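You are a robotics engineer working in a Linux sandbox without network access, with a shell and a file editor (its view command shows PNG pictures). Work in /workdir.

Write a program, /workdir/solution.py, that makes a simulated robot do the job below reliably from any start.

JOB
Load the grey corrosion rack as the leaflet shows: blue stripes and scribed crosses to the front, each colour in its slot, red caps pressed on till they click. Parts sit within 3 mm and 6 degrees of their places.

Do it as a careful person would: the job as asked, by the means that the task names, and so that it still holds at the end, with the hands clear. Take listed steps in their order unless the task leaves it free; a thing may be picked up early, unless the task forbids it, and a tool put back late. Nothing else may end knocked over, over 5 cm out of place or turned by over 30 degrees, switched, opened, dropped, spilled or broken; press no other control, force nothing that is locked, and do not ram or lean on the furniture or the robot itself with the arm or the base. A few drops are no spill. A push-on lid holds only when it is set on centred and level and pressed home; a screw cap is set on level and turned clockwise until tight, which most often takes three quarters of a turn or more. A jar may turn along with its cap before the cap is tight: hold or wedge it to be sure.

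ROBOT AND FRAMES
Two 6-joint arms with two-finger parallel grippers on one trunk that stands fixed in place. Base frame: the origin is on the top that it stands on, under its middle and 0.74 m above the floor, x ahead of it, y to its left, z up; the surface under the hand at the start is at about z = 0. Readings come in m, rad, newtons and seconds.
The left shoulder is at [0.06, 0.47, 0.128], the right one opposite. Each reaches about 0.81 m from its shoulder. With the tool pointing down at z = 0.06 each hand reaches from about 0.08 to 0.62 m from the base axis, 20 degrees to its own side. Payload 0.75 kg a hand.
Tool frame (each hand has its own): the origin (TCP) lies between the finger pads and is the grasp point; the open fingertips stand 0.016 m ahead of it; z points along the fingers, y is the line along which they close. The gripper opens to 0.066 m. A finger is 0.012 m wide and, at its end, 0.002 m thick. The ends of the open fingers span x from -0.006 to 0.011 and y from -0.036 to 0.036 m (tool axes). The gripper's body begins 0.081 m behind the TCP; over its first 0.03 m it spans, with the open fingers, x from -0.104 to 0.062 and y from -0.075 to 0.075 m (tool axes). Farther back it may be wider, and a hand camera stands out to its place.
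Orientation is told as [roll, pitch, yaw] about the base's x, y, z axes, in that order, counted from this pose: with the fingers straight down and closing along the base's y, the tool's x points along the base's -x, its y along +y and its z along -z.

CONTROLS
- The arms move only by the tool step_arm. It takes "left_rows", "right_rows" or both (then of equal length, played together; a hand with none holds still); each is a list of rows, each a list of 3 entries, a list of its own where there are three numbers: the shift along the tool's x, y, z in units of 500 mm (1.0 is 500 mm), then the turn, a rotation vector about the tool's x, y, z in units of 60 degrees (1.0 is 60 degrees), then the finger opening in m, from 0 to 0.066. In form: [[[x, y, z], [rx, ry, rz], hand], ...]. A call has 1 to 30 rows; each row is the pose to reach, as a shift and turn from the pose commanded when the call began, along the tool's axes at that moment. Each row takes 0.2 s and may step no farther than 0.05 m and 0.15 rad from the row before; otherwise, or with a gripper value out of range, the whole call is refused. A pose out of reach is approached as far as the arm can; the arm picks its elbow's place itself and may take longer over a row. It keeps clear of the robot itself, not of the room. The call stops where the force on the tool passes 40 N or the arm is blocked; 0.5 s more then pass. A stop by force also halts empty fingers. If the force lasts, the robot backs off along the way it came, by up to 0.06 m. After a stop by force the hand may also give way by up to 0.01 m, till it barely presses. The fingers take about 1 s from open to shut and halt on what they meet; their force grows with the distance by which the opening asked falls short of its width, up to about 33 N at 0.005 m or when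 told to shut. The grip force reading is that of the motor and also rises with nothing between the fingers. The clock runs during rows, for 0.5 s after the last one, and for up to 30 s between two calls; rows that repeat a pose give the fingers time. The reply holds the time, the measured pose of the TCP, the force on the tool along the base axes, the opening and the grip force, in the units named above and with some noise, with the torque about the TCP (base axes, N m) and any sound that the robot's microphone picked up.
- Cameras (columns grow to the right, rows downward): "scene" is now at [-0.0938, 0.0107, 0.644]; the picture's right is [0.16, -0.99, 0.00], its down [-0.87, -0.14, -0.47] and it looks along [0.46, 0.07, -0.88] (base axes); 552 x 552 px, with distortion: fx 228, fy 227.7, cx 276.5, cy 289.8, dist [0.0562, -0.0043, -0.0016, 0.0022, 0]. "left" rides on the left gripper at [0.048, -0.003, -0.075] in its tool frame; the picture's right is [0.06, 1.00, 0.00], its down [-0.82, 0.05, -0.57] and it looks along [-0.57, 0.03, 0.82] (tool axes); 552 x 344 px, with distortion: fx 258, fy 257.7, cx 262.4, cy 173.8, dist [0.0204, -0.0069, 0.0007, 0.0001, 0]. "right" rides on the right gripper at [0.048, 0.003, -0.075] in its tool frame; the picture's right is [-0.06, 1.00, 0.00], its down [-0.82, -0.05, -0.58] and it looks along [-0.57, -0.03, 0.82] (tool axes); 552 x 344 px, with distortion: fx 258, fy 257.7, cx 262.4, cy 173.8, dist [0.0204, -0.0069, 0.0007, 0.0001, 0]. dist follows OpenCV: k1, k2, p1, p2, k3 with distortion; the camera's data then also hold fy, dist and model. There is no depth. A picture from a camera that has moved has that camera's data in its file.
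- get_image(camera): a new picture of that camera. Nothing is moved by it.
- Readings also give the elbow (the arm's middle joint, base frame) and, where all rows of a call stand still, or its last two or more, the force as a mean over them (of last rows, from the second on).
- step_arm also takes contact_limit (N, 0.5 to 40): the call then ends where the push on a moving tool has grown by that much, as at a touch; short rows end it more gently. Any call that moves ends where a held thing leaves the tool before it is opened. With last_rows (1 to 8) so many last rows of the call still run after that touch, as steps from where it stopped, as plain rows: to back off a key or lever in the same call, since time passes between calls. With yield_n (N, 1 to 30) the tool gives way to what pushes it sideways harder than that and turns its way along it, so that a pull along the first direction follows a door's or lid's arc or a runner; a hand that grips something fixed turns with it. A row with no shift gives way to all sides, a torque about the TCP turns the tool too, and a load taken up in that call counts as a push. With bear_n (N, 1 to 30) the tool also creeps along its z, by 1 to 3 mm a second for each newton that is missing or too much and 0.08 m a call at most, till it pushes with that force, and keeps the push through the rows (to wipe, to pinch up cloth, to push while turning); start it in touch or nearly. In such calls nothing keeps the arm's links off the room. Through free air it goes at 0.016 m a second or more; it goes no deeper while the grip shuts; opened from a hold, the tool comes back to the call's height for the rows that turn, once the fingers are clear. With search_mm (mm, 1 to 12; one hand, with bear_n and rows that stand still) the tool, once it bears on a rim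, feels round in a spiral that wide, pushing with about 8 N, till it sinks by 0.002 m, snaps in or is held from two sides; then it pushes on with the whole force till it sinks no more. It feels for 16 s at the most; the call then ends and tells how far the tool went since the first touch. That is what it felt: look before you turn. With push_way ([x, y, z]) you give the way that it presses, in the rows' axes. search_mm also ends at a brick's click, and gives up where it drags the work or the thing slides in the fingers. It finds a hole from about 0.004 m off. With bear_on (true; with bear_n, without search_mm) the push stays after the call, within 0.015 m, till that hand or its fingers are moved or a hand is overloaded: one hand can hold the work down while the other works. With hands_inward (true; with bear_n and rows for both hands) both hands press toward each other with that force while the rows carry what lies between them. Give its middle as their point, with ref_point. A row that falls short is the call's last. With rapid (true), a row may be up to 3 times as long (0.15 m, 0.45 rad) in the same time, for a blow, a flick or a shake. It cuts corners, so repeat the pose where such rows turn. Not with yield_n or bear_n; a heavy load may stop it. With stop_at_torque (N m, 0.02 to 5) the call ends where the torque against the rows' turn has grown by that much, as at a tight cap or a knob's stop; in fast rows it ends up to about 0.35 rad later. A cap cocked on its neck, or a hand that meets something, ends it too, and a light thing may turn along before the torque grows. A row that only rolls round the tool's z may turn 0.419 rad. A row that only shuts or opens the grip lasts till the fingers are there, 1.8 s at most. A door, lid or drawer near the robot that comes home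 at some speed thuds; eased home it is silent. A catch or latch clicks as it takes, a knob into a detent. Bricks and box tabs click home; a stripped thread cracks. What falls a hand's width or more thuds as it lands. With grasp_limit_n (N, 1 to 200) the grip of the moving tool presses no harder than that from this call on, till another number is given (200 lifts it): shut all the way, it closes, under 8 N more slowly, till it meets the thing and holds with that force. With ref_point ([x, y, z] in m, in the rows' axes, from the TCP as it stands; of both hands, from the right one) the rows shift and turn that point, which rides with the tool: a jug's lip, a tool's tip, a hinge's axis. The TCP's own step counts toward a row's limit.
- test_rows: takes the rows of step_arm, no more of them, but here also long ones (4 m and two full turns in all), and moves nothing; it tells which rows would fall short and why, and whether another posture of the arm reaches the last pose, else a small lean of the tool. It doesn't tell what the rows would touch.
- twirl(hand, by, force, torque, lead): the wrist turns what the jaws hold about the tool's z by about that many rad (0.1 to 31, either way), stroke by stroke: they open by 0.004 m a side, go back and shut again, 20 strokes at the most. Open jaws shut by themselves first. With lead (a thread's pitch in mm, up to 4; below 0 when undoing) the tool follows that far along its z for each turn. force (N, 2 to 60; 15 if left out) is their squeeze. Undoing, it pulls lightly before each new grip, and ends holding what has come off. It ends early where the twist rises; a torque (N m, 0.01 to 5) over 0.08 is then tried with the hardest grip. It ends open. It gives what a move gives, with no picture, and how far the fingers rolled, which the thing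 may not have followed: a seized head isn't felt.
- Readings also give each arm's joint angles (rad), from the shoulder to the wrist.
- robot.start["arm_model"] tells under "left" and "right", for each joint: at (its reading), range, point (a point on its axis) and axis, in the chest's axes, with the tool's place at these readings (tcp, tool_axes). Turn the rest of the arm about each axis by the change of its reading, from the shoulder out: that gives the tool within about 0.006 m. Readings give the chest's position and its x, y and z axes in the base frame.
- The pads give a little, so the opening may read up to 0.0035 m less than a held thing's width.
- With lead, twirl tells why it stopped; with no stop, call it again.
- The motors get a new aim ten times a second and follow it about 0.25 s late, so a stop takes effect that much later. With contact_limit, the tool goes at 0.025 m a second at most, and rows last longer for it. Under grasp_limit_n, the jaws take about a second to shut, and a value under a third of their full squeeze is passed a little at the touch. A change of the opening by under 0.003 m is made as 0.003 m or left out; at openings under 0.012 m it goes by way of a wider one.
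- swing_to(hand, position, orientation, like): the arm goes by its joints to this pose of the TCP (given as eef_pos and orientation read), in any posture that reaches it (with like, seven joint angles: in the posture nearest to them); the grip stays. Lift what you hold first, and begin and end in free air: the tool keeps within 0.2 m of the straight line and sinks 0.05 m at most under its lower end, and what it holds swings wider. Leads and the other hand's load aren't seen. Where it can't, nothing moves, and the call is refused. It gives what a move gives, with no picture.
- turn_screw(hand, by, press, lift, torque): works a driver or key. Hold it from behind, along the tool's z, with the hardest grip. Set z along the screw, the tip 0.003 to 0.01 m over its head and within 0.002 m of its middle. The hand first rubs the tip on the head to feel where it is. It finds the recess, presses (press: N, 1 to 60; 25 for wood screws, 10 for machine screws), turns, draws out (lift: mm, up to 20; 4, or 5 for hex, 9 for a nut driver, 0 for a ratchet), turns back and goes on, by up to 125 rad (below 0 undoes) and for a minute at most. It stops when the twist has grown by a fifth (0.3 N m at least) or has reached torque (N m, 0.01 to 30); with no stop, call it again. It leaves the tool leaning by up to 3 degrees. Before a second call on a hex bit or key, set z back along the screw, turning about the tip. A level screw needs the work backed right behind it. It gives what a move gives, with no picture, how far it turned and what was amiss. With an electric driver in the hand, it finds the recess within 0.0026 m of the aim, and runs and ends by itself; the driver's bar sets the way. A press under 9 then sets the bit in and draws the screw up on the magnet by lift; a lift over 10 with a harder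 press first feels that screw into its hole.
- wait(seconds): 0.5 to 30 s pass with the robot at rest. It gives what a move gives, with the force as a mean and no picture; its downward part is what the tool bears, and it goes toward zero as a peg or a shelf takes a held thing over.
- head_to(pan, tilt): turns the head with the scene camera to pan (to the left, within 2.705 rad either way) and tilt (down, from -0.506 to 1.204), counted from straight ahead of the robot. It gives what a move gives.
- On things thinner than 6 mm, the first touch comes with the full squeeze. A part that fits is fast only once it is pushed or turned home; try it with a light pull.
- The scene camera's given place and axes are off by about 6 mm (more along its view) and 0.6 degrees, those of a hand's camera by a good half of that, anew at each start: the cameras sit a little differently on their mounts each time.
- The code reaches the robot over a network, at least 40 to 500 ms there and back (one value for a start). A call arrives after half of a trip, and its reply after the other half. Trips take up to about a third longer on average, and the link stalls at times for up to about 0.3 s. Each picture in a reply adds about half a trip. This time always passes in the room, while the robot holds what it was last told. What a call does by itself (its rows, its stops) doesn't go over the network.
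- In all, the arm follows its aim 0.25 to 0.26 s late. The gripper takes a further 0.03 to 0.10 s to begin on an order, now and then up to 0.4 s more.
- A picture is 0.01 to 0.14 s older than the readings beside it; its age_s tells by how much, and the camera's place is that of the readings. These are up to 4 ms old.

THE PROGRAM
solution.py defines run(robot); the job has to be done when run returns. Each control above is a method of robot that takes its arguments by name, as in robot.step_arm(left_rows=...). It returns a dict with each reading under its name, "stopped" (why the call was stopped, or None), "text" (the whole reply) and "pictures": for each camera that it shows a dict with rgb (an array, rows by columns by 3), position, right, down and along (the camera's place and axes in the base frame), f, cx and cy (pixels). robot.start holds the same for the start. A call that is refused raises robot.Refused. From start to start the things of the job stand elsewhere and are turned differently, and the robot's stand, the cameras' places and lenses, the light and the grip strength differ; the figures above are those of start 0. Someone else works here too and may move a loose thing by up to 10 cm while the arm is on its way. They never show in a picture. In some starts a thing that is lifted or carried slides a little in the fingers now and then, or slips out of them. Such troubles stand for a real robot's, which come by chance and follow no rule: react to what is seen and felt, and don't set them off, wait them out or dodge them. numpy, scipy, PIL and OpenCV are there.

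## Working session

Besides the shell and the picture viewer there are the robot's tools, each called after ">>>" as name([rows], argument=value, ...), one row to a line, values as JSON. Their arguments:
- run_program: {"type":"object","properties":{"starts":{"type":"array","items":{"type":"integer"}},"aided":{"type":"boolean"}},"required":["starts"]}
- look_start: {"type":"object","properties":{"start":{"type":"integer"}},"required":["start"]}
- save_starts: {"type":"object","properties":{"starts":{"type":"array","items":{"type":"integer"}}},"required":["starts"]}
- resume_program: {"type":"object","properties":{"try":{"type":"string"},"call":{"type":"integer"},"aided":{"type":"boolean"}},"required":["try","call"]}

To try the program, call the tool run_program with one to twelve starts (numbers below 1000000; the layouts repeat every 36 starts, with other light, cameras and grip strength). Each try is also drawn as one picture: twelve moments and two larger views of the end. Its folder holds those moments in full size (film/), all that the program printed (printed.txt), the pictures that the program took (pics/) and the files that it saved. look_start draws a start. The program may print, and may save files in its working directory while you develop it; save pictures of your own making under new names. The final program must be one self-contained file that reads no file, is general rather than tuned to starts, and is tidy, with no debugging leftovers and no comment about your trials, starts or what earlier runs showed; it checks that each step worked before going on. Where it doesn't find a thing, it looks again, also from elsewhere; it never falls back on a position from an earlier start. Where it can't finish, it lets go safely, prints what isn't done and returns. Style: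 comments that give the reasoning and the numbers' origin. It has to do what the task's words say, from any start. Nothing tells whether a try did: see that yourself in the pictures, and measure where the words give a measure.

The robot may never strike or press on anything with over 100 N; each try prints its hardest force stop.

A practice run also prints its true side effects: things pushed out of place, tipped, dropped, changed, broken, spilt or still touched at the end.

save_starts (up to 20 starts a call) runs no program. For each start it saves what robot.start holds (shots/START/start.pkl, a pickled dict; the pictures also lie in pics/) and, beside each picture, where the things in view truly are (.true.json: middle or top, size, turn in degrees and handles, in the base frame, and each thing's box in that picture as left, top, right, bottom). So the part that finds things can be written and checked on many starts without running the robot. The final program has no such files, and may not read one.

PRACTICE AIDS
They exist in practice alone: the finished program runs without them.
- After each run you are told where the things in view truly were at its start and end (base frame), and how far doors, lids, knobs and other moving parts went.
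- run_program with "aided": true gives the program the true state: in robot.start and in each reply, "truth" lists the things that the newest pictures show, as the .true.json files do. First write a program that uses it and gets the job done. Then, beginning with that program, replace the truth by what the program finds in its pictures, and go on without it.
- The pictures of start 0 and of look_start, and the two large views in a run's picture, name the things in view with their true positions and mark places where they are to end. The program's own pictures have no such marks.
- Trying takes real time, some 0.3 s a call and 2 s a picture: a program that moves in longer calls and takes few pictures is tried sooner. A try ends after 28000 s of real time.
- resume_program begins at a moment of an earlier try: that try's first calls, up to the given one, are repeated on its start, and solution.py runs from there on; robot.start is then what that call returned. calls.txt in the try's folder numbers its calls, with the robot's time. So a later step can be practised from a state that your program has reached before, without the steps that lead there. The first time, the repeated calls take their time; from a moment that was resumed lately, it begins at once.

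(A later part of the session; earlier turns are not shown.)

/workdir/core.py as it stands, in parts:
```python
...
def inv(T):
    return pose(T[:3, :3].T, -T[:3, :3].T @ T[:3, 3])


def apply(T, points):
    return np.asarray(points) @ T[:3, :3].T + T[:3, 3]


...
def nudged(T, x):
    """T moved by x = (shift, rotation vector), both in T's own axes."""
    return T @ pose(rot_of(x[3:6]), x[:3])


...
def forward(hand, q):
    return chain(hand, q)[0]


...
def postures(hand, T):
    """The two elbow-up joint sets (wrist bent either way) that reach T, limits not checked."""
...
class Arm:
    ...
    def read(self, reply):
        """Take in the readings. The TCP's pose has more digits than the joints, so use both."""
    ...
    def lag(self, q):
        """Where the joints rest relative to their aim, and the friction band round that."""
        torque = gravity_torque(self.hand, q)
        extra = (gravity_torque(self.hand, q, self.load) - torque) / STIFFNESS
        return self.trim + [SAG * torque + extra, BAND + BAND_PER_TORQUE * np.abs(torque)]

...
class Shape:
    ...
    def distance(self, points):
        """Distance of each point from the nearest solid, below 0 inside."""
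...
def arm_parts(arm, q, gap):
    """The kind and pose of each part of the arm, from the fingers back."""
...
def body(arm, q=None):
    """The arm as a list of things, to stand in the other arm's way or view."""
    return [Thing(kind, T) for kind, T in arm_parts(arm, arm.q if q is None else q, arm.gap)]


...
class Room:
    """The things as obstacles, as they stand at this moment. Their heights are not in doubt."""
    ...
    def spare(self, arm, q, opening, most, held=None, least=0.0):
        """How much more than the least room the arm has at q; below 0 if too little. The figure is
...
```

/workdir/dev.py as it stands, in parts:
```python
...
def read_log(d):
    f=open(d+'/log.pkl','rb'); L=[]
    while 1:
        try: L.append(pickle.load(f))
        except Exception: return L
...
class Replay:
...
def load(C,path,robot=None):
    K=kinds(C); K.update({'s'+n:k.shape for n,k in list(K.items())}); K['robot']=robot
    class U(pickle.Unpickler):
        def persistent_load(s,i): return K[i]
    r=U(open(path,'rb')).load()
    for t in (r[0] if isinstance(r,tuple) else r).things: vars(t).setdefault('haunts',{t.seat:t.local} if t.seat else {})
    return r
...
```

```bash
cd /workdir && cat src/p8_job.py
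```

```text
from p7_bench import *


# ----------------------------------------------------------------------------------------------
# Handling one part
# ----------------------------------------------------------------------------------------------

def feet(thing):
    """The points of a held thing that have to meet their place, in the tool frame."""
    half = {BAR: PEG_Y, PANEL: 25}.get(thing.kind, 0) * MM
    return apply(thing.local, [(0, half, 0), (0, -half, 0)])


def overturned(thing):
    return thing.kind is BAR and (abs(thing.T[2, 0]) > 0.5 or thing.T[2, 2] < 0)


def clasped(thing, tool, gap):
    """Does the thing touch the fingers' inner faces at this opening, without sticking in them?"""
    faces = np.array([(x, side * inner, z) for side in (1, -1) for z in range(-20, 17, 2)
                      for low, high, inner in [[np.interp(z, FINGER[::-1, 0], c) for c in FINGER[::-1, 1:4].T]]
                      for x in np.linspace(low, high, 6)]) * MM
    faces[:, 1] += np.repeat((1, -1), len(faces) // 2) * (gap + 0.7 * MM) / 2
    least = thing.shape.distance(apply(inv(thing.T) @ tool, faces)).reshape(2, -1).min(1)
    return abs(least.mean()) < 1.3 * MM


class Fitter(Bench):

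    # ---- taking ------------------------------------------------------------------------------

    def take_hold(self, plan):
        arm, thing, grasp, station = plan.arm, plan.thing, plan.grasp, plan.pick
        tool = lambda: thing.T @ station.place.local @ inv(grasp.local)
        back, planned = at(z=-APPROACH), tool()
        arm.fingers(grasp.opening)
        self.travel(arm, arm.solve(tool() @ back, station.q))
        view = self.view(arm)
        self.update(view)
        if not self.look_again(view, thing):
            self.lose(thing)
            raise Trouble(f"the {thing} is not where it was")
        if exceeds(difference(planned, tool()), 6, 15):
            raise Trouble(f"the {thing} lies otherwise than it seemed")
        arm.line(tool() @ at(z=-0.03), step=0.02, rest=False)
        # A panel that lies flat is only 2 mm high, so the fingertips have to feel for the top.
        if not arm.settle(shifted(tool(), UP * 4 * MM * grasp.grip.flat), [(0, 0, 0.008)], 1.0 * MM, 1.8 * MM):
            arm.line(arm.T @ back)
            self.lose(thing)
            raise Trouble(f"the fingers met something on their way to the {thing}")
        if grasp.grip.flat:
            arm.pinch(grasp.grip.force)
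        else:
            arm.fingers(0.0, grasp_limit_n=grasp.grip.force)
        if not arm.grips(grasp.grip.width * MM):
            found = arm.gap
            arm.fingers(grasp.opening)
            arm.line(arm.T @ back)
            self.lose(thing)
            raise Trouble(f"the fingers closed to {found / MM:.0f} mm on the {thing}")
        # The pads centre the thing between them and turn it flat against them.
        local = inv(arm.T) @ thing.T @ station.place.local
        off = difference(STANDING, local @ inv(grasp.local)) * (1, 0, 1, 0, 1, 0)
        thing.put(arm.T @ nudged(STANDING, off) @ grasp.local, arm)
        arm.held, arm.grasp, arm.load = thing, grasp, MASS.get(thing.kind, 0.0)
        arm.tied, arm.stops = STANDING, 0

    def pick(self, plan):
        arm, thing, depth = plan.arm, plan.thing, plan.pick.place.depth
        self.take_hold(plan)
        arm.line(shifted(arm.T, way_out(thing.T, depth) * (depth + SLIDE[thing.kind])), step=0.008, rest=False)

    def look_again(self, view, thing):
        """Measure a thing just before it is taken."""
        if thing.kind is PANEL and thing.seat:
            # The panel is seen edge on from here, so what holds it tells more.
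            held = self.confirm([view], self.stand if thing.carrier is self.stand else self.rack, 12 * MM)
            return self.in_seat([view], thing) > FOUND - 0.2 * bool(held)
        if thing.kind is CAP and not thing.seat:
            recognise(view, thing, self.things, view.project(thing.middle)[0], 10 * MM)
        if not self.confirm([view], thing, 10 * MM):
            return False
        fit([view], [thing], self.things, at(*thing.middle), spread((3, 3, 0.7), (0.3, 0.3, 5)), (2, 1.5))
        return True

    def show(self, arm):
        """A panel that lay on its cross may have been taken by the wrong end, which its back does
        not tell. So its front is held up to the other hand's camera."""
        thing, other, side = arm.held, self.other(arm), SIDE[arm.hand]
        self.park(other)
        room, centred = self.room(arm), at(*-thing.shape.middle) @ inv(thing.local)
        found = [q for yaw, spin in product((40, 70, 100), range(0, 360, 45)) for q in arm.solutions(
            at(0.36, 0.1 * side, 0.25, side * yaw * DEG) @ pose(rot_x(spin * DEG)) @ centred) if room.free(arm, q)]
        self.travel(arm, min(found, key=strain, default=arm.q))
        self.face(other, apply(thing.T, thing.shape.corners), (0.22, 0.28), 25, [heading(thing.T[:3, 0])])
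        views, held = self.views([other]), thing.T
        if self.confirm(views, thing, 15 * MM):
            seen = thing.T
            orient(views, thing, self.things)
            thing.T = held @ inv(seen) @ thing.T
        if not np.allclose(thing.T, held):
            raise Trouble(f"the {thing} was taken by the wrong end")

    def in_seat(self, views, thing):
        """Measure how a seated thing stands, within the play that its seat leaves it."""
        shift, turn = {BAR: (0.4, 0.15), PANEL: (1.0, (0.7, 2, 0.7))}.get(thing.kind, (0.4, (1, 1, 0.01)))
        home = thing.T
        return fit(views, [thing], self.things, home @ at(z=thing.seat.home.depth / 2), spread(shift, turn), expected=home)[0]

    # ---- putting -----------------------------------------------------------------------------

    def tie(self, views, base):
        """Correct the cameras on this thing, or on what carries it; returns the first one's change."""
        own = views[0].T
        while base and base.carrier:
            base = base.carrier
        if base:
            if not (self.confirm(views, base, 0) or self.confirm(views, base, 0.03)):
                self.lose(base)
                raise Trouble(f"the {base} is not where it was")
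            for view in views:
                self.align(view, base, spread(0.7, 0.15))
        return views[0].T @ inv(own)

    def stereo(self, arm, seat):
        """Pictures from the working hand and the watching one."""
        views = self.views([arm, self.other(arm)])
        return views, self.tie(views, seat.carrier)

    def measure_held(self, arm, seat, way=(), caution=0.07):
        """Find the seat and the held thing anew. The thing may have slid or swung between the pads,
        or been pushed back by one of these steps, but that has to fit better by `caution`.
        Returns whether it has."""
        views, correction = self.stereo(arm, seat)
        carrier = seat.carrier
        if carrier and carrier.kind in (ROD, TUBE) and self.in_seat(views, carrier) < FOUND - 0.2:
            if max(showing(view, carrier, self.things) for view in views) == 1:
                self.verify(carrier, views)
        thing, frame = arm.held, correction @ arm.T
        expected, pads = frame @ inv(arm.tied) @ thing.local, frame @ at(PAD_MIDDLE_X, 0, 8 * MM)
        # The hand's own camera sees much of the thing in front of the fingers.
        views[0].free = np.ones_like(views[0].free)
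        views[0].limbs += [Thing(FINGERS[side], frame @ at(y=side * (arm.gap / 2 + 1.5 * MM))) for side in FINGERS]

        def weigh(T):
            thing.T, far = T, exceeds(difference(expected, T), 6, 8)
            share = fit(views, [thing], self.things, frame, spread((3, 0.6, 3), (0.7, 4, 0.7)),
                        expected=T if far else expected)[0]
            moved = exceeds(difference(expected, thing.T), 4, 5)
            return share - caution * moved - 0.3 * (not clasped(thing, frame, arm.gap)), moved, thing.T

        down, results = frame[2, 1] * frame[:3, 1] - UP, [(FOUND - 0.1, False, expected), weigh(expected)]
        steps = [*np.outer(np.arange(0, SLIDE[thing.kind], 15 * MM), down), *way]
        for swings in ([0], [-25, 25], [-50, 50, -75, 75]):
            for swing, step in product(swings, steps):
                thing.T = pads @ pose(rot_y(swing * DEG)) @ inv(pads) @ shifted(expected, step)
                results += map(weigh, sweep(views, thing, self.things, pads))
            score, moved, thing.T = max(results, key=lambda result: result[0])
            if score > FOUND:
                break

        arm.tied = inv(arm.T) @ frame
        return moved

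    def slot_entry(self, arm, T):
        """A slot is only 2 mm longer than a panel. So the panel is canted and dips one corner in,
        well inside the slot's end, then slides till that corner bears on the end; levelled from
        there, the other corner cannot miss. T: the panel's pose with its foot in the slot's mouth.
        Returns the tool's poses on this way, if there is room for them."""
        room, local, ways = Room(self.obstacles()), arm.held.local, []
        for end in (1, -1):
            corner = at(y=end * 25 * MM)
            poses = [T @ at(0, -end * inward * MM, height * MM) @ corner @ pose(rot_x(-end * 6 * DEG))
                     @ inv(corner) @ inv(local) for inward, height in ((3, 5.5), (3, -3), (-2.5, -5.5))]
            found = [q for tool in poses[1:] for q in arm.solutions(tool, 0.05) if np.abs(q - arm.q).max() < 0.7]
            if len(found) == 2 and strain(found[1]) < np.inf:
                spare = min(room.spare(arm, q, arm.gap, 5 * MM) for q in found)
                ways += [(strain(found[1]) - spare / (2 * MM), poses)] * bool(spare > 0)
        return min(ways, key=lambda way: way[0], default=(0, []))[1]

    def insert(self, arm, seat, place):
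        """Lower the held thing into the seat. Whether it went in shows in how far it sank."""
        thing, depth = arm.held, place.depth

        def goal(height, aside=(0, 0, 0)):
            T = seat.pose(place.local)
            return shifted(T, way_out(T, depth) * height + aside) @ inv(thing.local)

        def height():
            T = seat.pose(place.local)
            return max((apply(arm.T, feet(thing)) - T[:3, 3]) @ way_out(T, depth))

        planned, on_pegs = goal(0), thing.kind is BAR and depth
        tolerance = {FUNNEL: 1.2, CAP: 0.5}.get(thing.kind, 0.7) * MM if depth else 2 * MM
        # Aiming 9 mm into the mouth presses with about 10 N if the thing sits on the rim instead.
        probe = max(depth - 9 * MM, -2 * MM)
        entered = depth - 3.8 * MM if depth else 3 * MM
        back = way_out(seat.pose(place.local), depth)
        pushed = [back * step for step in np.arange(depth, 10 * MM, -18 * MM)]
        asides = [(0, 0), (0, 0), (0, 1), (0, -1), (1, 0), (-1, 0)]
        for attempt, aside in enumerate(np.c_[asides, np.zeros(len(asides))] * 1.3 * MM):
            self.measure_held(arm, seat, caution=0.02 if attempt % 2 else 0.07)
            if exceeds(difference(planned, goal(0)), 8, 7):
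                raise Trouble(f"the {thing} has slid in the fingers")
            middle, gap = feet(thing).mean(0), arm.gap
            entry = thing.kind is PANEL and depth and self.slot_entry(arm, goal(depth, aside) @ thing.local)
            above, *dips = entry or [goal(depth + 5.5 * MM, aside)]
            if arm.settle(above, feet(thing), tolerance, 2.5 * MM):
                for T in dips + [goal(probe, aside)]:
                    arm.line(T, 3 * MM, middle)
            if on_pegs:
                # One end may have gone down alone while the bar swung between the pads.
                self.measure_held(arm, seat)
            if height() < entered and abs(arm.gap - gap) < 1.5 * MM:
                if probe > 0:
                    arm.line(goal(0, aside), 5 * MM, middle)
                # A thing that binds when it is well in slides home as it is let go. One that sat
                # on the rim may have been pushed up between the pads instead of going in.
                if on_pegs or height() < max(3 * MM, 0.25 * depth, depth - 14 * MM) and (
                        not self.measure_held(arm, seat, pushed)
                        or not exceeds(difference(seat.pose(place.local), thing.T), 3.5, 10)):
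                    return
            if on_pegs:
                self.unpeg(arm, goal(depth + 10 * MM))
            else:
                arm.line(shifted(arm.T, back * (depth + 10 * MM - min(height(), depth))), 5 * MM)
        raise Trouble(f"the {thing} does not go into its seat")

    def unpeg(self, arm, level):
        """Lift a bar off its pegs and level it meanwhile. A tilted bar binds on its peg and would
        lift the rack, so one that does not follow is to be let go. With a free bar the hand trails
        by up to 9 mm too, but the force reads under 7 N."""
        for T in (nudged(arm.T, difference(arm.T, level) / 2), level):
            arm.line(T, 4 * MM)
            if arm.T[2, 3] < T[2, 3] - 6.5 * MM and arm.reply[f"{arm.hand}_ft_force"][2] < -9:
                arm.stops = CAUGHT
                raise Trouble("the bar binds on a peg")

    def let_go(self, arm, seat, place):
        thing = arm.held
        arm.relax()
        arm.fingers(arm.grasp.opening)
        arm.held, arm.load = None, 0.0
        if place.depth:
            thing.put(seat.pose(place.local if seat in self.sources else None), seat.carrier, seat)
        else:
            thing.put(seat.pose(place.local), seat.carrier)
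        thing.doubt = 0.5 * MM if place.depth else 3 * MM
        if overturned(thing):
            # It stands on an edge. Drawn back level, the upper finger tips it over the right way.
            self.drop(thing)
            arm.line(shifted(arm.T, -20 * MM * unit(arm.T[:3, 2] * (1, 1, 0))), 5 * MM, rest=False)
        arm.line(arm.T @ at(z=-APPROACH), rest=False)

    def watch(self, arm, points, busy, ways):
        """The other hand looks on from the side, which the working hand's camera cannot do."""
        other = self.other(arm)
        other.watching = self.face(other, points, (0.25, 0.31), 35, ways, busy, stay=1.5)
        if not other.watching:
            self.park(other)

    def carry_out(self, plan):
        arm, thing, seat, place = plan.arm, plan.thing, plan.seat, plan.put.place
        T = seat.pose(place.local)
        # To be seen: the seat's mouth, and the lower half of the part as it hovers above that.
        mouth = shifted(T, way_out(T, place.depth) * place.depth)
        width, above = thing.shape.corners[:, 1].max(), SLIDE[thing.kind]
        heights = 0.008, above, above + thing.shape.middle[2]
        sights = apply(mouth, list(product((-0.01, 0.01), (-width, width), heights)))
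        busy = [q for station in (plan.pick, plan.put) if station for q in ladder(arm, station.q)[::-3]]
        across = heading(arm.true_pose(plan.put.q)[:3, 1])
        ways = [heading(T[:3, 0])] if plan.grasp.grip is GRIPS[PANEL][0] else [across, across + np.pi]
        face_down = bool(plan.pick) and thing.kind is PANEL and thing.T[2, 0] > 0.7
        if not face_down:
            self.watch(arm, sights, busy + [plan.put.q], ways)
        if plan.pick:
            self.pick(plan)
        if face_down:
            self.show(arm)
        if place.depth:
            thing.haunts[seat] = place.local if seat in self.sources else seat.home.local
        T = seat.pose(place.local)
        hover = shifted(T, way_out(T, place.depth) * (place.depth + above)) @ inv(thing.local)
        self.travel(arm, arm.solve(hover, plan.put.q))
        if not self.other(arm).watching:
            self.watch(arm, sights, [plan.put.q], ways)
        arm.clicked = False
        self.insert(arm, seat, place)
        released = thing.T
        self.let_go(arm, seat, place)
        released, thing.clicked = inv(thing.T) @ released, arm.clicked
        if place.depth:
            self.verify(thing, self.stereo(arm, seat)[0], released)

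    def straighten(self, plan):
        """Set a leaning funnel upright where it is. Lifted, it could take its tube along."""
        arm, thing, seat = plan.arm, plan.thing, plan.seat
        self.take_hold(plan)
        place = min(turns(thing.kind, seat.pose(STANDING), plan.put.place),
                    key=lambda place: np.linalg.norm(difference(thing.T, seat.pose(place.local))))
        arm.line(seat.pose(place.local) @ inv(thing.local), 3 * MM)
        self.let_go(arm, seat, place)
        self.verify(thing, self.stereo(arm, seat)[0])

    def sits(self, views, thing, guesses):
        """Measure a thing in its seat, starting from each of these poses relative to its home.
        Returns the share of edges found, and whether it is askew."""
        home, results = thing.T, []
        turn = {BAR: (1, 0.5, 1), PANEL: (3, 4, 2)}.get(thing.kind, (4, 4, 0.01))
        for guess in guesses:
            thing.T = start = home @ guess
            share = fit(views, [thing], self.things, start @ at(z=thing.seat.home.depth), spread(2.5, turn))[0]
            if thing.kind in VIVID and max(coverage(view, thing, self.things) for view in views) < 0.25:
                share = 0.0
            T, thing.T = thing.T, home
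            results.append((share - 0.08 * thing.off_home(T), thing.off_home(T)))
        return max(results)

    def verify(self, thing, views, released=STANDING):
        """See that a thing is home in its seat. In doubt, look again from other sides, and make
        out from all these pictures how it lies."""
        closer, seen = self.close_views(thing), []
        while views[0]:
            share, askew = self.sits(views, thing, [STANDING, released])
            if thing.kind is PANEL:
                askew |= np.nansum([crossed(view, thing, self.things) for view in views]) < 0
            if share > FOUND + 0.05 and not askew:
                return
            views = [next(closer, None)]
            if views[0]:
                self.tie(views, thing.carrier)
                seen += views
        if seen and max(showing(view, thing, self.things) for view in seen) > 0.7:
            seat, thing.last_seen = thing.seat, thing.middle
            thing.haunts[seat] = thing.local
            if self.make_out(seen, thing, thing.middle) < FOUND - 0.1:
                thing.put(NOWHERE)
                self.drop(thing)
            if thing.seat is not seat or thing.askew:
                raise Trouble(f"the {thing} is not home in its seat")

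    # ---- pressing a cap home -----------------------------------------------------------------

    def press(self, cap):
        """Push on the cap with the shut fingertips till it clicks. The hand slants along its own
        arm's plane, since the wrist gives way sideways far more than in that plane."""
        top = lambda: apply(cap.T, (0, 0, 21 * MM))
        options = []
        for arm, tilt in product(self.arms, range(0, 60, 5)):
            R = tool_pose(top(), heading(top() - shoulder(arm.hand)), tilt * DEG)[:3, :3]
            tip = np.array([PAD_MIDDLE_X + min(tilt, 5) * MM, 0, FINGERTIP_Z])
            options += [(strain(q) + (tilt / 20) ** 2, arm, R, tip, q)
                        for q in arm.solutions(pose(R, top() + UP * 0.022 - R @ tip))]
        if not options:
            raise Trouble("no hand reaches the cap")
        _, arm, R, tip, q = min(options, key=lambda option: option[0])
        sights = top() + np.array(list(product((-0.012, 0.012), (-0.012, 0.012), (-0.02, 0))))
        self.watch(arm, sights, ladder(arm, q)[::-3] + [q], heading(R[:, 1]) + np.array([0, np.pi]))
        self.travel(arm, q)
        self.in_seat(self.stereo(arm, cap.seat)[0], cap.carrier)
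        arm.fingers(0.0, grasp_limit_n=200)
        arm.settle(pose(R, top() + UP * 4 * MM - R @ tip), [tip], 1.0 * MM, 2.5 * MM)
        arm.line(pose(R, top() - UP * 2 * MM - R @ tip), 3 * MM, tip)
        # The springs of the joints give the force: their aims lead by torque over stiffness.
        touch, spot, arm.clicked = arm.q, apply(arm.T, tip), False
        J = jacobian(arm.hand, touch)
        J[:3] += np.cross(J[3:].T, R @ tip).T
        rest, drift, last = touch - arm.lag(touch)[0], np.zeros(6), arm.aim
        for force in (10, 16, 22, 26, 29, 32):
            aim = rest + J[:3].T @ (-force * UP) / STIFFNESS - drift
            try:
                arm.send(list(np.linspace(last, aim, 4)[1:]))
            finally:
                cap.clicked = arm.clicked       # the click counts even if the push ends in a stop
            if cap.clicked:
                break
            drift += np.linalg.lstsq(J, np.r_[(apply(arm.T, tip) - spot) * (1, 1, 0), vector_of(arm.T[:3, :3] @ R.T)], rcond=None)[0]
            last = aim
        arm.send(list(np.linspace(arm.aim, rest, 4)[1:]))
        arm.line(shifted(arm.T, UP * 0.022), rest=False)
        cap.clicked = arm.clicked
        if not cap.clicked:
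            raise Trouble("the cap did not click")

    # ---- shoving a part to where it can be taken ---------------------------------------------

    def shove(self, thing, arm, q, step):
        """Lower the shut fingertips beside the thing and sweep them along this step."""
        start = arm.true_pose(q)
        thing.shoved.append(step)
        arm.fingers(0.0, grasp_limit_n=200)
        self.travel(arm, arm.solve(start @ at(z=-APPROACH), q))
        arm.line(start @ at(z=-0.02), step=0.02, rest=False)
        arm.settle(start, [(0, 0, FINGERTIP_Z)], 1.5 * MM, 1.5 * MM)
        if lies_flat(thing):
            arm.wipe(step)      # it is too low to be pushed, so the fingertips drag it
        else:
            arm.line(shifted(start, step), 4 * MM)
        arm.line(shifted(arm.T, -6 * MM * unit(step)) @ at(z=-APPROACH), rest=False)
        thing.T, thing.doubt = shifted(thing.T, step - SHOVE_GAP * unit(step)), 1.5 * SCENE_DOUBT
```

```bash
cd /workdir && cat src/p6_plan.py
```

```text
from p5_find import *


# ----------------------------------------------------------------------------------------------
# Planning: grasps, postures and ways that keep clear of everything
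# ----------------------------------------------------------------------------------------------

# Least room kept round the fingers and round the rest of the arm in slow, straight moves, and
# round everything on the way between places. The arm follows a straight line to about 1.5 mm.
FINGER_ROOM, BODY_ROOM, TRAVEL_ROOM = 1.5 * MM, 4 * MM, 18 * MM
APPROACH = 0.06         # the open hand comes and goes this far along its own axis

CEILING = 0.36          # high enough to carry anything over the loaded rack
CAMERA = np.array([0.048, 0, -0.0745])
SIGHT = np.array([-np.sin(20 * DEG), 0, np.cos(20 * DEG)])     # the fingers hide least this way

SHOVE_GAP = 0.014       # the fingertips come down this far beside a thing that they are to push

# A comfortable plan costs 0 to 4. One that is not easy is compared with going by way of another
# seat, an awkward one also with setting the part down in between; the second move is a detour.
EASY, AWKWARD, HARDEST, DETOUR = 5.0, 10.0, 18.0, 3.0

# A way to hold a kind: its width there, the squeeze (N), the points of it that may lie between the
# pads (y, z), how far beyond the TCP, the room on each side of it for the open fingers, the hand's
# slant against its axis, the headings of that slant and the hand's spins (degrees), a cost, the
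# pose of the part for which all this is told, and whether it is for a panel that lies flat, with
# the fingertips down on the top beside it. Earlier choices are preferred.
Grip = namedtuple("Grip", "width force points depths plays slants headings spins cost rest flat",
                  defaults=[range(0, 91, 15), [0], [0, 180], 0.0, STANDING, False])
GRIPS = {
    ROD: [Grip(12, 25, [(0, 64), (0, 52)], [4, 12], [9, 4]),
          Grip(12, 25, [(0, 75), (0, 34), (0, 14)], [12], [9, 3], [90, 75], cost=4)],      # by an end
    CAP: [Grip(15, 16, [(0, 11), (0, 6)], [7, 10, 13], [7, 3.5]),
          Grip(20, 12, [(0, 10)], [11, 13], [6, 3], [90], spins=[90, -90], cost=4)],       # by its ends
    TUBE: [Grip(24, 20, [(0, 80), (0, 60)], [4, 8], [9, 4]),
           Grip(24, 20, [(0, 92), (0, 40), (0, 15)], [10], [9, 3], [90, 75], cost=4)],     # by an end
    FUNNEL: [Grip(54, 12, [(0, 67)], [2, 9], [6], range(0, 76, 15)),
             Grip(8, 15, [(0, 23)], [9, 12], [8, 4], [75, 90, 105], cost=4)],              # by its spout
    BAR: [Grip(32, 33, [(0, 13), (30, 13), (-30, 13)], [6, 10, 13], [9, 4], [0, 10, 20, 30, 40, 48], [90, -90]),
          *(Grip(22, 33, [(0, 21), (30, 21), (-30, 21)], [8, 11], [7, 4], [0, 20, 40], [90, -90], rest=rolled(roll))
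            for roll in (90, -90)),                                                        # fallen on its side
          Grip(32, 33, [(0, 11)], [19], [2.5], [0, 20], [90, -90], rest=rolled(180))],     # or on its top
    PANEL: [Grip(2, 33, [(0, 62), (12, 62), (-12, 62)], [4, 10], [13, 7], range(0, 51, 10), [90, -90]),
            Grip(2, 33, [*product((15, -15), (42, 30))], [10], [13, 7], [45, 60], [90, -90], cost=5),  # from a side
            Grip(50, 25, [(0, 62), (0, 52)], [12], [7, 4], [90, 75, 60], [0, 180], cost=4),        # by its edges
            Grip(50, 25, [(0, 62), (0, 52)], [18], [7, 4], [90, 75, 60], [0, 180], cost=5.5, flat=True),
            Grip(50, 25, [(0, 62), (0, 52)], [20], [7, 4], [45], [0, 180], cost=8, flat=True)],
}

# Masses (kg), from how far the arm sinks under them; the other parts are too light to matter.
MASS = {ROD: 0.03, TUBE: 0.02, BAR: 0.17, PANEL: 0.02}

# How far a part can slide down between the pads and still be held: from the fingertips to its top.
SLIDE = {ROD: 0.044, TUBE: 0.034, CAP: 0.022, FUNNEL: 0.022, BAR: 0.022, PANEL: 0.026}

Grasp = namedtuple("Grasp", "cost local opening grip")      # local: the thing in the tool frame
Station = namedtuple("Station", "cost q place")             # where the fingers close or open
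Plan = namedtuple("Plan", "cost arm thing grasp pick seat put")


class Room:
    """The things as obstacles, as they stand at this moment. Their heights are not in doubt."""

    def __init__(self, things, floor=0.0):
        self.things, self.floor = things, floor
        self.backs = [inv(thing.T) for thing in things]
        corners = [apply(thing.T, thing.shape.corners) for thing in things]
        self.low = np.array([c.min(0) - thing.doubt for c, thing in zip(corners, things)])
        self.high = np.array([c.max(0) + thing.doubt * (1 - UP) for c, thing in zip(corners, things)])

    def gap(self, points, most):
        """The least distance of the points from anything, if under `most`."""
        least = min(most, points[:, 2].min() - self.floor)
        low, high = self.low - most, self.high + most
        for k in np.flatnonzero(((low < points.max(0)) & (high > points.min(0))).all(1)):
            near, thing = points[((points > low[k]) & (points < high[k])).all(1)], self.things[k]
            if len(near):
                raised = near + UP * min(thing.doubt, 2 * MM)
                beside = thing.shape.distance(apply(self.backs[k], raised)) - thing.doubt
                least = min(least, np.maximum(beside, near[:, 2] - self.high[k, 2]).min())
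        return least

    def spare(self, arm, q, opening, most, held=None, least=0.0):
        """How much more than the least room the arm has at q; below 0 if too little. The figure is
        exact only between `least` and `most`."""
        parts = arm_parts(arm, q, opening)[:4]
        if held:
            parts.append((held.kind, parts[2][1] @ held.local))
        for (kind, T), room in zip(parts, (FINGER_ROOM, FINGER_ROOM, BODY_ROOM, BODY_ROOM, 0)):
            most = self.gap(apply(T, kind.skin), most + room) - room
            if most < least:
                break
        return most

    def free(self, arm, q):
        """Is there room to travel, also for a held thing that has slid down unnoticed?"""
        if arm.held:
            slid = apply(arm.true_pose(q) @ arm.held.local, arm.held.kind.skin) - UP * SLIDE[arm.held.kind]
            if self.gap(slid, 2 * MM) < 1 * MM:
                return False
        return self.spare(arm, q, arm.gap, TRAVEL_ROOM, arm.held) > TRAVEL_ROOM - 1e-6

    def allows(self, arm, a, b):
        """Is the straight way in joint space free? It is tried about every 4 cm."""
        count = int(np.abs(b - a) @ (0.6, 0.6, 0.45, 0.2, 0.25, 0.15) / 0.04) + 3
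        return all(self.free(arm, q) for q in np.linspace(a, b, count)[1:-1])

    def hidden(self, points, eye):
        return np.any([thing.shape.hides(apply(back, points), apply(back, eye))
                       for thing, back in zip(self.things, self.backs)], 0)


def strain(q):
    """Cost of a posture: a stretched or folded elbow and a straight wrist make fine moves hard."""
    if q[2] < 0.55 or abs(q[4]) < 0.2:
        return np.inf
    over = np.array([(1.0 - q[2]) / 0.3, (q[2] - 2.6) / 0.15, (0.45 - abs(q[4])) / 0.15,
                     (q[4] - 2.0) / 0.15]).clip(0)
    return over @ over + 0.15 * q[3] ** 2 + 0.05 * q[5] ** 2 + 1.0 * (q[4] < 0)


def step_up(arm, q, drift=(0, 0, 0)):
    """The posture one rung above q, drawn in where the arm would be stretched, or None."""
    T = shifted(arm.true_pose(q), UP * 0.025 + drift)
    wrist = apply(T, (0, 0, -WRIST_TO_TCP)) - shoulder(arm.hand)
    beyond = np.hypot(*wrist[:2]) - np.sqrt(max(0.592 ** 2 - wrist[2] ** 2, 0))
    T = shifted(T, -np.clip(beyond, 0, 0.03) * unit(wrist * (1, 1, 0)))
    return next((n for n in arm.solutions(T, 0.03) if np.abs(n - q).max() < 0.5 and abs(n[4]) > 0.12), None)


def ladder(arm, q, room=None):
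    """Postures that lead up from q, edging away from what is in the way. They may start in a
    tight place, but do not make it tighter."""
    spare = lambda n: room.spare(arm, n, arm.gap, TRAVEL_ROOM, arm.held, -np.inf) if room else TRAVEL_ROOM
    rungs, spares = [q], [spare(q)]
    while arm.true_pose(rungs[-1])[2, 3] < CEILING:
        options = []
        for drift in [np.zeros(3)] + [rot_z(a * DEG)[:, 0] * 0.02 for a in range(0, 360, 45)]:
            n = step_up(arm, rungs[-1], drift)
            if n is not None:
                options.append((min(spare(n), spare((n + rungs[-1]) / 2) + 4 * MM) - 0.1 * np.linalg.norm(drift), n))
                if not drift.any() and options[0][0] >= min(TRAVEL_ROOM - 1e-6, spares[-1] - 0.5 * MM):
                    break
        if not options or max(o[0] for o in options) < min(spares[0], 2 * MM) - 3 * MM:
            break
        rungs.append(max(options, key=lambda option: option[0])[1])
        spares.append(spare(rungs[-1]))
    return rungs


def crossing(arm, start, goal, room):
    """Postures that lead up from the start, across as low as is free, and down to the goal. An
    empty hand crosses above the loose parts if it can, in case one of them has been moved."""
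    ladders = [ladder(arm, q, room) for q in (start, goal)]
    above = copy(room)
    for above.floor in [room.floor] if arm.held else [max(room.floor, 0.07), room.floor]:
        ends = [[rungs[:k + 1] for k, q in enumerate(rungs) if above.free(arm, q)] for rungs in ladders]
        for up, down in sorted(product(*ends), key=lambda pair: len(pair[0]) + len(pair[1])):
            if above.allows(arm, up[-1], down[-1]):
                return up[1:] + down[::-1]
    return None


def escapes(arm, room):
    """Short straight moves that give a hand in a tight place more room, as postures."""
    for way in (-arm.T[:3, 2], unit(UP - arm.T[:3, 2]), UP, unit(shoulder(arm.hand) + UP * 0.3 - arm.T[:3, 3])):
        path = [arm.q]
        for distance in (0.01, 0.02, 0.035, 0.05, 0.07):
            path += [q for q in arm.solutions(shifted(arm.T, way * distance), 0.03)
                     if np.abs(q - path[-1]).max() < 0.5][:1]
        now, *spare = [room.spare(arm, q, arm.gap, TRAVEL_ROOM, arm.held, -np.inf) for q in path]
        if len(spare) == 5 and min(spare) > min(now, 0) - 1 * MM and spare[-1] > now:
            yield path[1:]


def route(arm, goal, room):
    """A free way to the goal; if need be, the hand turns at a place high before its shoulder."""
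    corners = crossing(arm, arm.q, goal, room)
    for turn in (0.4, -0.2, 0.9):
        if corners is None:
            way = -turn * SIDE[arm.hand]
            via = arm.solutions(tool_pose(apply(at(*shoulder(arm.hand), way), (0.3, 0, 0.22)), way, 0.6))[0]
            first = crossing(arm, arm.q, np.r_[via[:5], arm.q[5]], room)
            second = first and crossing(arm, np.r_[via[:5], goal[5]], goal, room)
            if second and room.allows(arm, first[-1], np.r_[via[:5], goal[5]]):
                corners = first + [np.r_[via[:5], goal[5]]] + second
    return corners


def parked(arm):
    """A posture out of the scene camera's view of the things, and above them all."""
    return arm.solutions(tool_pose((0.25, 0.55 * SIDE[arm.hand], 0.28)))[0]


def blind(points):
    """Which points (tool frame) are outside the hand camera's picture or behind the open fingers."""
    x, y, z = (points - CAMERA).T
    down, aside = np.arctan2(-x, z), np.arctan2(np.abs(y), np.hypot(x, z))
    return (down < 3 * DEG) | (aside > 42 * DEG) | (down > 22 * DEG) & (aside > 15 * DEG)


def viewpoints(arm, point, distances, tilts, spins=(0,)):
    """Postures from which the hand's camera looks at the point, each with the camera's place."""
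    ahead = heading(point - shoulder(arm.hand))
    for distance, tilt, turn, spin in product(distances, tilts, range(-180, 180, 30), spins):
        R = tool_pose(point, ahead + turn * DEG, tilt * DEG, spin * DEG)[:3, :3]
        eye = point - distance * R @ SIGHT
        for q in arm.solutions(pose(R, eye - R @ CAMERA)):
            if strain(q) < 2 and q[4] > 0 and abs(q[3]) < 1.6:
                yield q, eye


def grasps(thing):
    """All ways to hold the thing, with a cost for slant and for the later choices."""
    found = []
    for grip in GRIPS[thing.kind]:
        numbered = map(enumerate, (grip.points, grip.depths, grip.plays))
        for ((a, (y, z)), (b, depth), (c, play)), slant, spin in product(product(*numbered), grip.slants, grip.spins):
            cost = grip.cost + ((slant - grip.slants[0]) / 40) ** 2 + 0.4 * (spin * slant > 0)
            for way in grip.headings[:1 + (slant > 0)]:
                tool = tool_pose((0, y * MM, z * MM), way * DEG, slant * DEG, spin * DEG)
                local = at(PAD_MIDDLE_X, 0, depth * MM) @ inv(tool) @ grip.rest
                if thing.shape.distance(apply(inv(local), HAND.skin)).min() > BODY_ROOM:
                    found.append(Grasp(cost + 1.5 * (a > 0) + 0.4 * b + c, local, (grip.width + 2 * play) * MM, grip))
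    return sorted(found, key=lambda grasp: grasp.cost)


def turns(kind, base, place):
    """The place, with a round thing turned in all ways that leave the fingers closing level."""
    if not kind.turned:
        return [place]
    upright = abs((base @ place.local)[2, 2]) > 0.9
    return [place._replace(local=place.local @ at(yaw=a * DEG)) for a in range(0, 360, 15 if upright else 180)]


def way_out(T, depth):
    """The direction in which a thing at T comes free. One that leans far is not stuck in its seat."""
    return T[:3, 2] if depth and T[2, 2] > 0.8 else UP


def stations(arm, grasp, base, places):
    found, back = [], inv(grasp.local)
    for place in places:
        tool = base @ place.local @ back
        if tool[2, 2] < 0.1:
            found += [Station(strain(q) + place.cost, q, place) for q in arm.solutions(tool)]
    return sorted((s for s in found if s.cost < np.inf), key=lambda s: s.cost)


def tightness(arm, grasp, seat, station, room):
    """Cost for the lack of room at a station and on the straight ways into and out of it."""
    T = seat.pose(station.place.local)
    tool, spare = T @ inv(grasp.local), 8 * MM
    if seat.kind is PANEL and not station.place.depth:
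        tool = shifted(tool, UP * 2 * MM)       # round a flat panel, the fingertips may touch the top
    out = way_out(T, station.place.depth) * (station.place.depth + SLIDE[seat.kind])
    for step, shares in ((-APPROACH * tool[:3, 2], (0, 0.15, 0.35, 0.65, 1)), (out, (0.3, 0.65, 1))):
        q = station.q
        for share in shares:
            found = [n for n in arm.solutions(shifted(tool, share * step), 0.05)
                     if np.abs(n - q).max() < 0.6 and n[2] > 0.45 and abs(n[4]) > 0.15]
            if not found:
                return np.inf
            q = found[0]
            spare = room.spare(arm, q, grasp.opening, spare)
            # Nothing else may lie between the fingers either, as it would be caught along.
            if spare < 0 or not share and room.spare(arm, q, grasp.grip.width * MM, 0, least=-FINGER_ROOM) < -FINGER_ROOM:
                return np.inf
    return 2.5 * (1 - spare / (8 * MM)) ** 2


def lies_flat(thing):
    return thing.kind is PANEL and abs(thing.T[2, 0]) > 0.99


def shoves(arms, thing, obstacles):
    """Ways to push a loose thing to where a hand can take it: arm, posture beside it, and step."""
    others = [t for t in obstacles if t is not thing]
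    room, skin = Room(others), apply(thing.T, thing.kind.skin) + UP * 5 * MM
    for length, way in product((0.03, 0.06, 0.09), [rot_z(a * DEG)[:, 0] for a in range(0, 360, 30)]):
        if min(room.gap(skin + way * s, 2 * MM) for s in np.linspace(0.005, length, 8)) < min(room.gap(skin, 2 * MM), 1.9 * MM):
            continue
        behind = thing.middle - way * np.arange(0, 0.2, MM)[:, None]
        tip = behind[np.argmax(thing.shape.distance(apply(inv(thing.T), behind)) > SHOVE_GAP)]
        if lies_flat(thing):
            tip = thing.middle + way * 0.01
        tip[2], step, options = skin[:, 2].min() + 2 * MM, way * (length + SHOVE_GAP), []
        for arm, tilt in product(arms, range(-24, 50, 8)):
            tool = tool_pose(tip, heading(tip - shoulder(arm.hand)), tilt * DEG) @ at(-PAD_MIDDLE_X, 0, -FINGERTIP_Z)
            path = [tool @ at(z=-APPROACH), tool, shifted(tool, step / 2), shifted(tool, step)]
            path = [q for T in path for q in arm.solutions(T)[:1] if strain(q) < np.inf]
            if len(path) == 4 and min(room.spare(arm, q, 0.0, MM) for q in path) > 0:
                options.append((strain(path[1]) + (tilt / 20) ** 2, arm, path[1], step))
        if options and Moves(arms, Thing(thing.kind, shifted(thing.T, way * length)), others).can_take(EASY):
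            yield min(options, key=lambda option: option[0])


class Moves:
    """Plans for moving one thing. What is found out for a grasp at one seat serves for all plans."""

    def __init__(self, arms, thing, obstacles):
        self.thing, self.room = thing, Room([t for t in obstacles if t is not thing])
        self.here = Seat(thing.kind, thing, STANDING, thing.seat.home.depth / MM if thing.seat else 0)
        self.choices = list(product(grasps(thing), arms))
        self.in_hand = [(arm.grasp._replace(cost=0.0, local=thing.local), arm) for arm in arms if arm.held is thing]
        self.reached, self.best = {}, {}

    def reach(self, grasp, arm, seat, taking):
        """The postures for taking the thing from the seat or putting it there, room apart."""
        key = id(grasp), arm, seat, taking
        if key not in self.reached:
            base = seat.pose(STANDING)
            places = [p for place in ([seat.home] if taking else seat.entries) for p in turns(seat.kind, base, place)]
            steep = taking and grasp.grip.flat and abs(seat.pose()[2, 0]) < np.cos(20 * DEG)
            self.reached[key] = [] if steep else stations(arm, grasp, base, places)
        return self.reached[key]

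    def station(self, grasp, arm, seat, taking):
        """The cheapest of these postures with the room counted in, or None."""
        key = id(grasp), arm, seat, taking
        if key not in self.best:
            best = Station(HARDEST, None, None)
            for station in self.reach(grasp, arm, seat, taking):
                if station.cost < best.cost:
                    cost = station.cost + tightness(arm, grasp, seat, station, self.room)
                    best = station._replace(cost=cost) if cost < best.cost else best
            self.best[key] = best if best.place else None
        return self.best[key]

    def can_take(self, limit=np.inf):
        found = (self.station(*choice, self.here, True) for choice in self.choices)
        return bool(self.in_hand) or any(station and station.cost < limit for station in found)

    def plan(self, seat, limit, source=None):
        """The cheapest way under `limit` to bring the thing to the seat, or None. It is taken from
        the seat `source` if that is given, else from where it is, which may be in a hand."""
        held, best = self.in_hand and not source, None
        ends = [(seat, False)] if held else [(seat, False), (source, True)] if source else [(self.here, True), (seat, False)]
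        for grasp, arm in self.in_hand if held else self.choices:
            cost = grasp.cost + sum(4.0 if s is seat else 1.5 for a, local, s in self.thing.failures
                                    if a is arm and np.allclose(local, grasp.local, atol=0.05))
            if cost >= limit or not all(self.reach(grasp, arm, *end) for end in ends):
                continue
            if cost + sum(self.reach(grasp, arm, *end)[0].cost for end in ends) < limit and all(
                    self.station(grasp, arm, *end) for end in ends):
                chosen = {end[1]: self.station(grasp, arm, *end) for end in ends}
                cost += sum(station.cost for station in chosen.values())
                if cost < limit:
                    best, limit = Plan(cost, arm, self.thing, grasp, chosen.get(True), seat, chosen[False]), cost
        return best
```

```bash
cd /workdir && cat dev.py | head -80; ls runs/047_start77/ck16*; cat > t3.py <<'E'
from dev import *
import numpy as np, core as C
np.set_printoptions(precision=3,suppress=True,linewidth=200)
d='runs/047_start77'
L=read_log(d)
print(L[1646][2]['text'][-900:])
rows=L[1646][1]['right_rows']
j,a=load(C,d+'/ck1646.pkl',Replay(d,1646))
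l,r=j.arms
l.read(L[1645][2]); r.read(L[1645][2])
room=C.Room(C.body(l),-1)
T0=C.forward('right',r.q-r.lag(r.q)[0]); q=r.q
for row in rows:
    x=np.r_[np.array(row[0])*.5,np.array(row[1])*60*C.DEG]
    T=C.nudged(T0,x); q=min(C.postures('right',T),key=lambda p:np.abs(p-q).max())
    print((T[:3,3]*1e3).round(),q.round(2),round(room.spare(r,q,0,0.1,None,-1)*1e3))
l.read(L[1646][2]); r.read(L[1646][2])
print(r.q,C.Room(C.body(l),-1).spare(r,r.q,0,.1,None,-1))
for k,T in C.arm_parts(r,r.q,0):
    print(k.name,[ (t.kind.name,round(t.shape.distance(C.apply(C.inv(t.T)@T,k.skin)).min()*1e3)) for t in C.body(l)])
E
python t3.py
```

```text
"""Development harness: call log, trace, overlays, checkpoints, replay."""
import sys,os,pickle,time,traceback,glob,io
os.environ.setdefault('OMP_NUM_THREADS','1'); os.environ.setdefault('OPENBLAS_NUM_THREADS','1')
import numpy as np, cv2
cv2.setNumThreads(1)
np.set_printoptions(precision=1,suppress=True,linewidth=190)
def load_core(path):
    import types
    m=types.ModuleType('core'); sys.modules['core']=m; exec(compile(open(path).read(),path,'exec'),m.__dict__); return m
def pack(r):
    r=dict(r); r['pictures']={k:{**p,'rgb':cv2.imencode('.png',p['rgb'],[cv2.IMWRITE_PNG_COMPRESSION,1])[1]} for k,p in (r.get('pictures') or {}).items()}; return r
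def unpack(r):
    r=dict(r); r['pictures']={k:{**p,'rgb':cv2.imdecode(p['rgb'],1)} for k,p in r['pictures'].items()}; return r
def read_log(d):
    f=open(d+'/log.pkl','rb'); L=[]
    while 1:
        try: L.append(pickle.load(f))
        except Exception: return L
class Logged:
    def __init__(s,robot):
        s.r=robot; s.start=robot.start; s.Refused=robot.Refused; s.f=open('log.pkl','wb'); s.n=0; s.clock=0; s.real={}
        pickle.dump(('start',{},pack(robot.start)),s.f)
    def __getattr__(s,name):
        def call(**k):
            t=time.time(); s.n+=1
            try: r=getattr(s.r,name)(**k)
            except s.Refused as e: pickle.dump((name,k,str(e)),s.f); s.f.flush(); T('REFUSED',name,str(e)[:200]); raise
            a=s.real.setdefault(name,[0,0,0]); a[0]+=1; a[1]+=time.time()-t; a[2]+=r.get('clock',s.clock)-s.clock; s.clock=r.get('clock',s.clock)
            pickle.dump((name,k,pack(r)),s.f); s.f.flush()
            if r.get('stopped') or r.get('heard'): T('  !!',name,r.get('stopped'),r.get('heard'))
            return r
        return call
class End(BaseException): pass
class Replay:
    class Refused(Exception): pass
    def __init__(s,d,n=0): s.L=read_log(d); s.n=n; s.start=unpack(s.L[0][2]); s.clock=0; s.real={}
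    def __getattr__(s,name):
        def call(**k):
            if name=='wait' and (s.n+1>=len(s.L) or s.L[s.n+1][0]!='wait'):
                return unpack([e[2] for e in s.L[:s.n+1] if isinstance(e[2],dict) and 'left_eef_pos' in e[2]][-1])
            s.n+=1
            if s.n>=len(s.L) or s.L[s.n][0]!=name or s.L[s.n][1].get('camera')!=k.get('camera'): raise End(f'{s.n} wanted {name} {k.get("camera")}')
            r=s.L[s.n][2]
            if isinstance(r,str): raise s.Refused(r)
            s.clock=r.get('clock',s.clock); return unpack(r)
        return call
G={'out':sys.stdout,'robot':None,'views':[],'ov':'ov'}
def T(*a):
    r=G['robot']; print(f'{r.n if r else 0:4d} {r.clock if r else 0:4.0f}',*a,file=G['out'],flush=True)
def kinds(C): return {k.name+str(i):k for i,k in enumerate([C.RACK,C.TRAY,C.STAND,C.LEAFLET,C.BAR,C.ROD,C.CAP,C.TUBE,C.FUNNEL,C.PANEL,C.MOUNTS])}
def save(C,obj,path,robot):
    ids={id(k):n for n,k in kinds(C).items()}; ids.update({id(k.shape):'s'+n for n,k in kinds(C).items()}); ids[id(robot)]='robot'
    class P(pickle.Pickler):
        def persistent_id(s,o): return ids.get(id(o))
    with open(path,'wb') as f: P(f).dump(obj)
def load(C,path,robot=None):
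    K=kinds(C); K.update({'s'+n:k.shape for n,k in list(K.items())}); K['robot']=robot
    class U(pickle.Unpickler):
        def persistent_load(s,i): return K[i]
    r=U(open(path,'rb')).load()
    for t in (r[0] if isinstance(r,tuple) else r).things: vars(t).setdefault('haunts',{t.seat:t.local} if t.seat else {})
    return r
def draw(v,things,s=2,rot=None,only=None):
    im=cv2.resize(v.rgb[...,::-1].clip(0,255).astype(np.uint8),None,fx=s,fy=s,interpolation=cv2.INTER_CUBIC)
    for t in (only or things):
        for u in np.round((v.edges_of(t,things)[1]+.5)*s-.5).astype(int): im[u[1]:u[1]+1+(s>2),u[0]:u[0]+1+(s>2)]=(255,0,255) if im[min(u[1],len(im)-1),min(u[0],im.shape[1]-1)].min()>120 else (0,255,0)
    return np.ascontiguousarray(im[::-1,::-1]) if (v.height<400 if rot is None else rot) else im
def mmdeg(x): return np.r_[x[:3]*1e3,x[3:]*57.3]
def instrument(C,robot,ck=True,fits=True):
    G['robot']=robot; os.makedirs(G['ov'],exist_ok=True)
    fit0=C.fit
    def fit(views,group,others,frame,*a,**k):
        T0=group[0].T; r=fit0(views,group,others,frame,*a,**k)
        if fits and not G.get('quiet'): T(f'      fit {group[0]} {len(views)}v {r[0]:.2f}',mmdeg(C.difference(frame,group[0].T@C.inv(T0)@frame)))
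        return r
    C.fit=fit
    def wrap(cls,name,pre=None,post=None):
        if not hasattr(cls,name): return
        f=getattr(cls,name)
        def g(*a,**k):
runs/047_start77/ck1611.pkl
runs/047_start77/ck1621.pkl
runs/047_start77/ck1632.pkl
runs/047_start77/ck1640.pkl
runs/047_start77/ck1646.pkl
runs/047_start77/ck1647.pkl
runs/047_start77/ck1648.pkl
runs/047_start77/ck1649.pkl
runs/047_start77/ck1650.pkl
runs/047_start77/ck1651.pkl
runs/047_start77/ck1652.pkl
runs/047_start77/ck1653.pkl
runs/047_start77/ck1654.pkl
runs/047_start77/ck1655.pkl
runs/047_start77/ck1656.pkl
runs/047_start77/ck1657.pkl
runs/047_start77/ck1658.pkl
runs/047_start77/ck1659.pkl
runs/047_start77/ck1660.pkl
runs/047_start77/ck1661.pkl
runs/047_start77/ck1662.pkl
runs/047_start77/ck1663.pkl
runs/047_start77/ck1664.pkl
runs/047_start77/ck1665.pkl
runs/047_start77/ck1666.pkl
runs/047_start77/ck1667.pkl
runs/047_start77/ck1668.pkl
runs/047_start77/ck1669.pkl
runs/047_start77/ck1670.pkl
runs/047_start77/ck1671.pkl
runs/047_start77/ck1672.pkl
runs/047_start77/ck1673.pkl
runs/047_start77/ck1674.pkl
runs/047_start77/ck1675.pkl
runs/047_start77/ck1676.pkl
runs/047_start77/ck1677.pkl
runs/047_start77/ck1678.pkl
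runs/047_start77/ck1679.pkl
runs/047_start77/ck1680.pkl
runs/047_start77/ck1681.pkl
runs/047_start77/ck1682.pkl
runs/047_start77/ck1683.pkl
runs/047_start77/ck1684.pkl
runs/047_start77/ck1685.pkl
runs/047_start77/ck1686.pkl
runs/047_start77/ck1687.pkl
runs/047_start77/ck1688.pkl
runs/047_start77/ck1689.pkl
runs/047_start77/ck1690.pkl
runs/047_start77/ck1691.pkl
runs/047_start77/ck1692.pkl
runs/047_start77/ck1693.pkl
runs/047_start77/ck1694.pkl
runs/047_start77/ck1695.pkl
runs/047_start77/ck1696.pkl
runs/047_start77/ck1697.pkl
runs/047_start77/ck1698.pkl
runs/047_start77/ck1699.pkl
6]
left_orientation: [-0.004, -0.18, -1.185]
left_ft_force: [-0.5, 15.3, -11.0]
left_wrist_torque: [-1.27, 0.24, 0.25]
left_opening: 0.066
left_grip_force: 0.1
left_joint angles: [1.236, 0.14, 0.0, 1.866, -0.007, 0.958, 0.052]
left_elbow: [0.0929, 0.3751, 0.4169]
right_eef_pos: [0.2079, -0.0154, 0.2375]
right_orientation: [-0.032, 0.141, 1.236]
right_ft_force: [-4.7, -26.8, 10.5]
right_wrist_torque: [-0.09, 0.17, 0.05]
right_opening: 0.0
right_grip_force: 26.1
right_joint angles: [1.267, 0.62, 0.0, 0.62, -0.03, 2.046, 0.016]
right_elbow: [0.127, -0.257, 0.3379]
right hand out of reach, approached as far as the arm can: row 21 (row 21: the arm would meet the other arm; short by 0.014 m and 0.0 rad)
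right joints allow a turn about the tool's z of: [2.967, 0.0]
chest position: [-0.0001, 0.0, 0.1278]
chest axes: [[1.0, 0.0, 0.0], [0.0, 1.0, 0.0], [0.0, 0.0, 1.0]]
head pan, tilt: [0.002, 1.0]
[ 132. -108.  153.] [ 1.64 -0.19  2.2  -0.74  0.79  0.25] 100
[ 132. -109.  178.] [ 1.64 -0.23  2.14 -0.68  0.86  0.17] 100
[ 132. -110.  203.] [ 1.64 -0.26  2.08 -0.64  0.93  0.1 ] 100
[ 132. -112.  228.] [ 1.64 -0.28  2.02 -0.6   1.01  0.04] 100
[ 132. -113.  253.] [ 1.64 -0.29  1.95 -0.57  1.08 -0.01] 100
[ 133. -114.  278.] [ 1.64 -0.3   1.87 -0.55  1.15 -0.06] 100
[ 133. -116.  303.] [ 1.64 -0.3   1.79 -0.53  1.22 -0.11] 100
[ 133. -113.  320.] [ 1.64 -0.27  1.7  -0.52  1.29 -0.15] 100
[ 136. -108.  321.] [ 1.61 -0.23  1.64 -0.49  1.34 -0.14] 100
[142. -97. 321.] [ 1.58 -0.14  1.52 -0.43  1.44 -0.12] 100
[147. -87. 321.] [ 1.54 -0.06  1.4  -0.38  1.53 -0.1 ] 91
[152. -78. 318.] [ 1.5   0.03  1.28 -0.32  1.63 -0.08] 81
[157. -69. 315.] [ 1.46  0.12  1.15 -0.27  1.72 -0.06] 71
[162. -61. 311.] [ 1.42  0.21  1.03 -0.21  1.82 -0.05] 62
[168. -54. 306.] [ 1.38  0.3   0.91 -0.15  1.91 -0.03] 53
[175. -49. 300.] [ 1.35  0.38  0.79 -0.1   2.01 -0.01] 45
[182. -46. 294.] [ 1.31  0.47  0.68 -0.04  2.1   0.01] 35
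[186. -44. 290.] [ 1.29  0.51  0.62 -0.01  2.15  0.02] 31
[191. -26. 265.] [ 1.29  0.56  0.62 -0.01  2.09  0.02] 6
[196. -11. 241.] [ 1.29  0.61  0.61 -0.01  2.04  0.02] -12
[199.   3. 216.] [ 1.29  0.66  0.61 -0.01  1.99  0.02] -20
[199.   3. 203.] [ 1.29  0.62  0.74 -0.01  1.9   0.02] -20
[200.   4. 178.] [ 1.29  0.6   0.86 -0.01  1.8   0.01] -21
[200.   5. 153.] [ 1.29  0.6   0.95 -0.02  1.71  0.01] -23
[201. -14. 126.] [ 1.28  0.52  1.16 -0.02  1.58 -0.  ] -23
[201. -14.  86.] [ 1.28  0.57  1.21 -0.02  1.5  -0.  ] -23
[ 1.267  0.619  0.62  -0.031  2.045  0.017] -0.0023634563504213433
finger [('finger', 115), ('finger', 98), ('hand', -1), ('forearm', 79), ('upper arm', 351)]
finger [('finger', 115), ('finger', 100), ('hand', 5), ('forearm', 96), ('upper arm', 368)]
hand [('finger', 150), ('finger', 136), ('hand', 7), ('forearm', 19), ('upper arm', 276)]
forearm [('finger', 241), ('finger', 233), ('hand', 94), ('forearm', 113), ('upper arm', 334)]
upper arm [('finger', 375), ('finger', 329), ('hand', 263), ('forearm', 338), ('upper arm', 590)]
```

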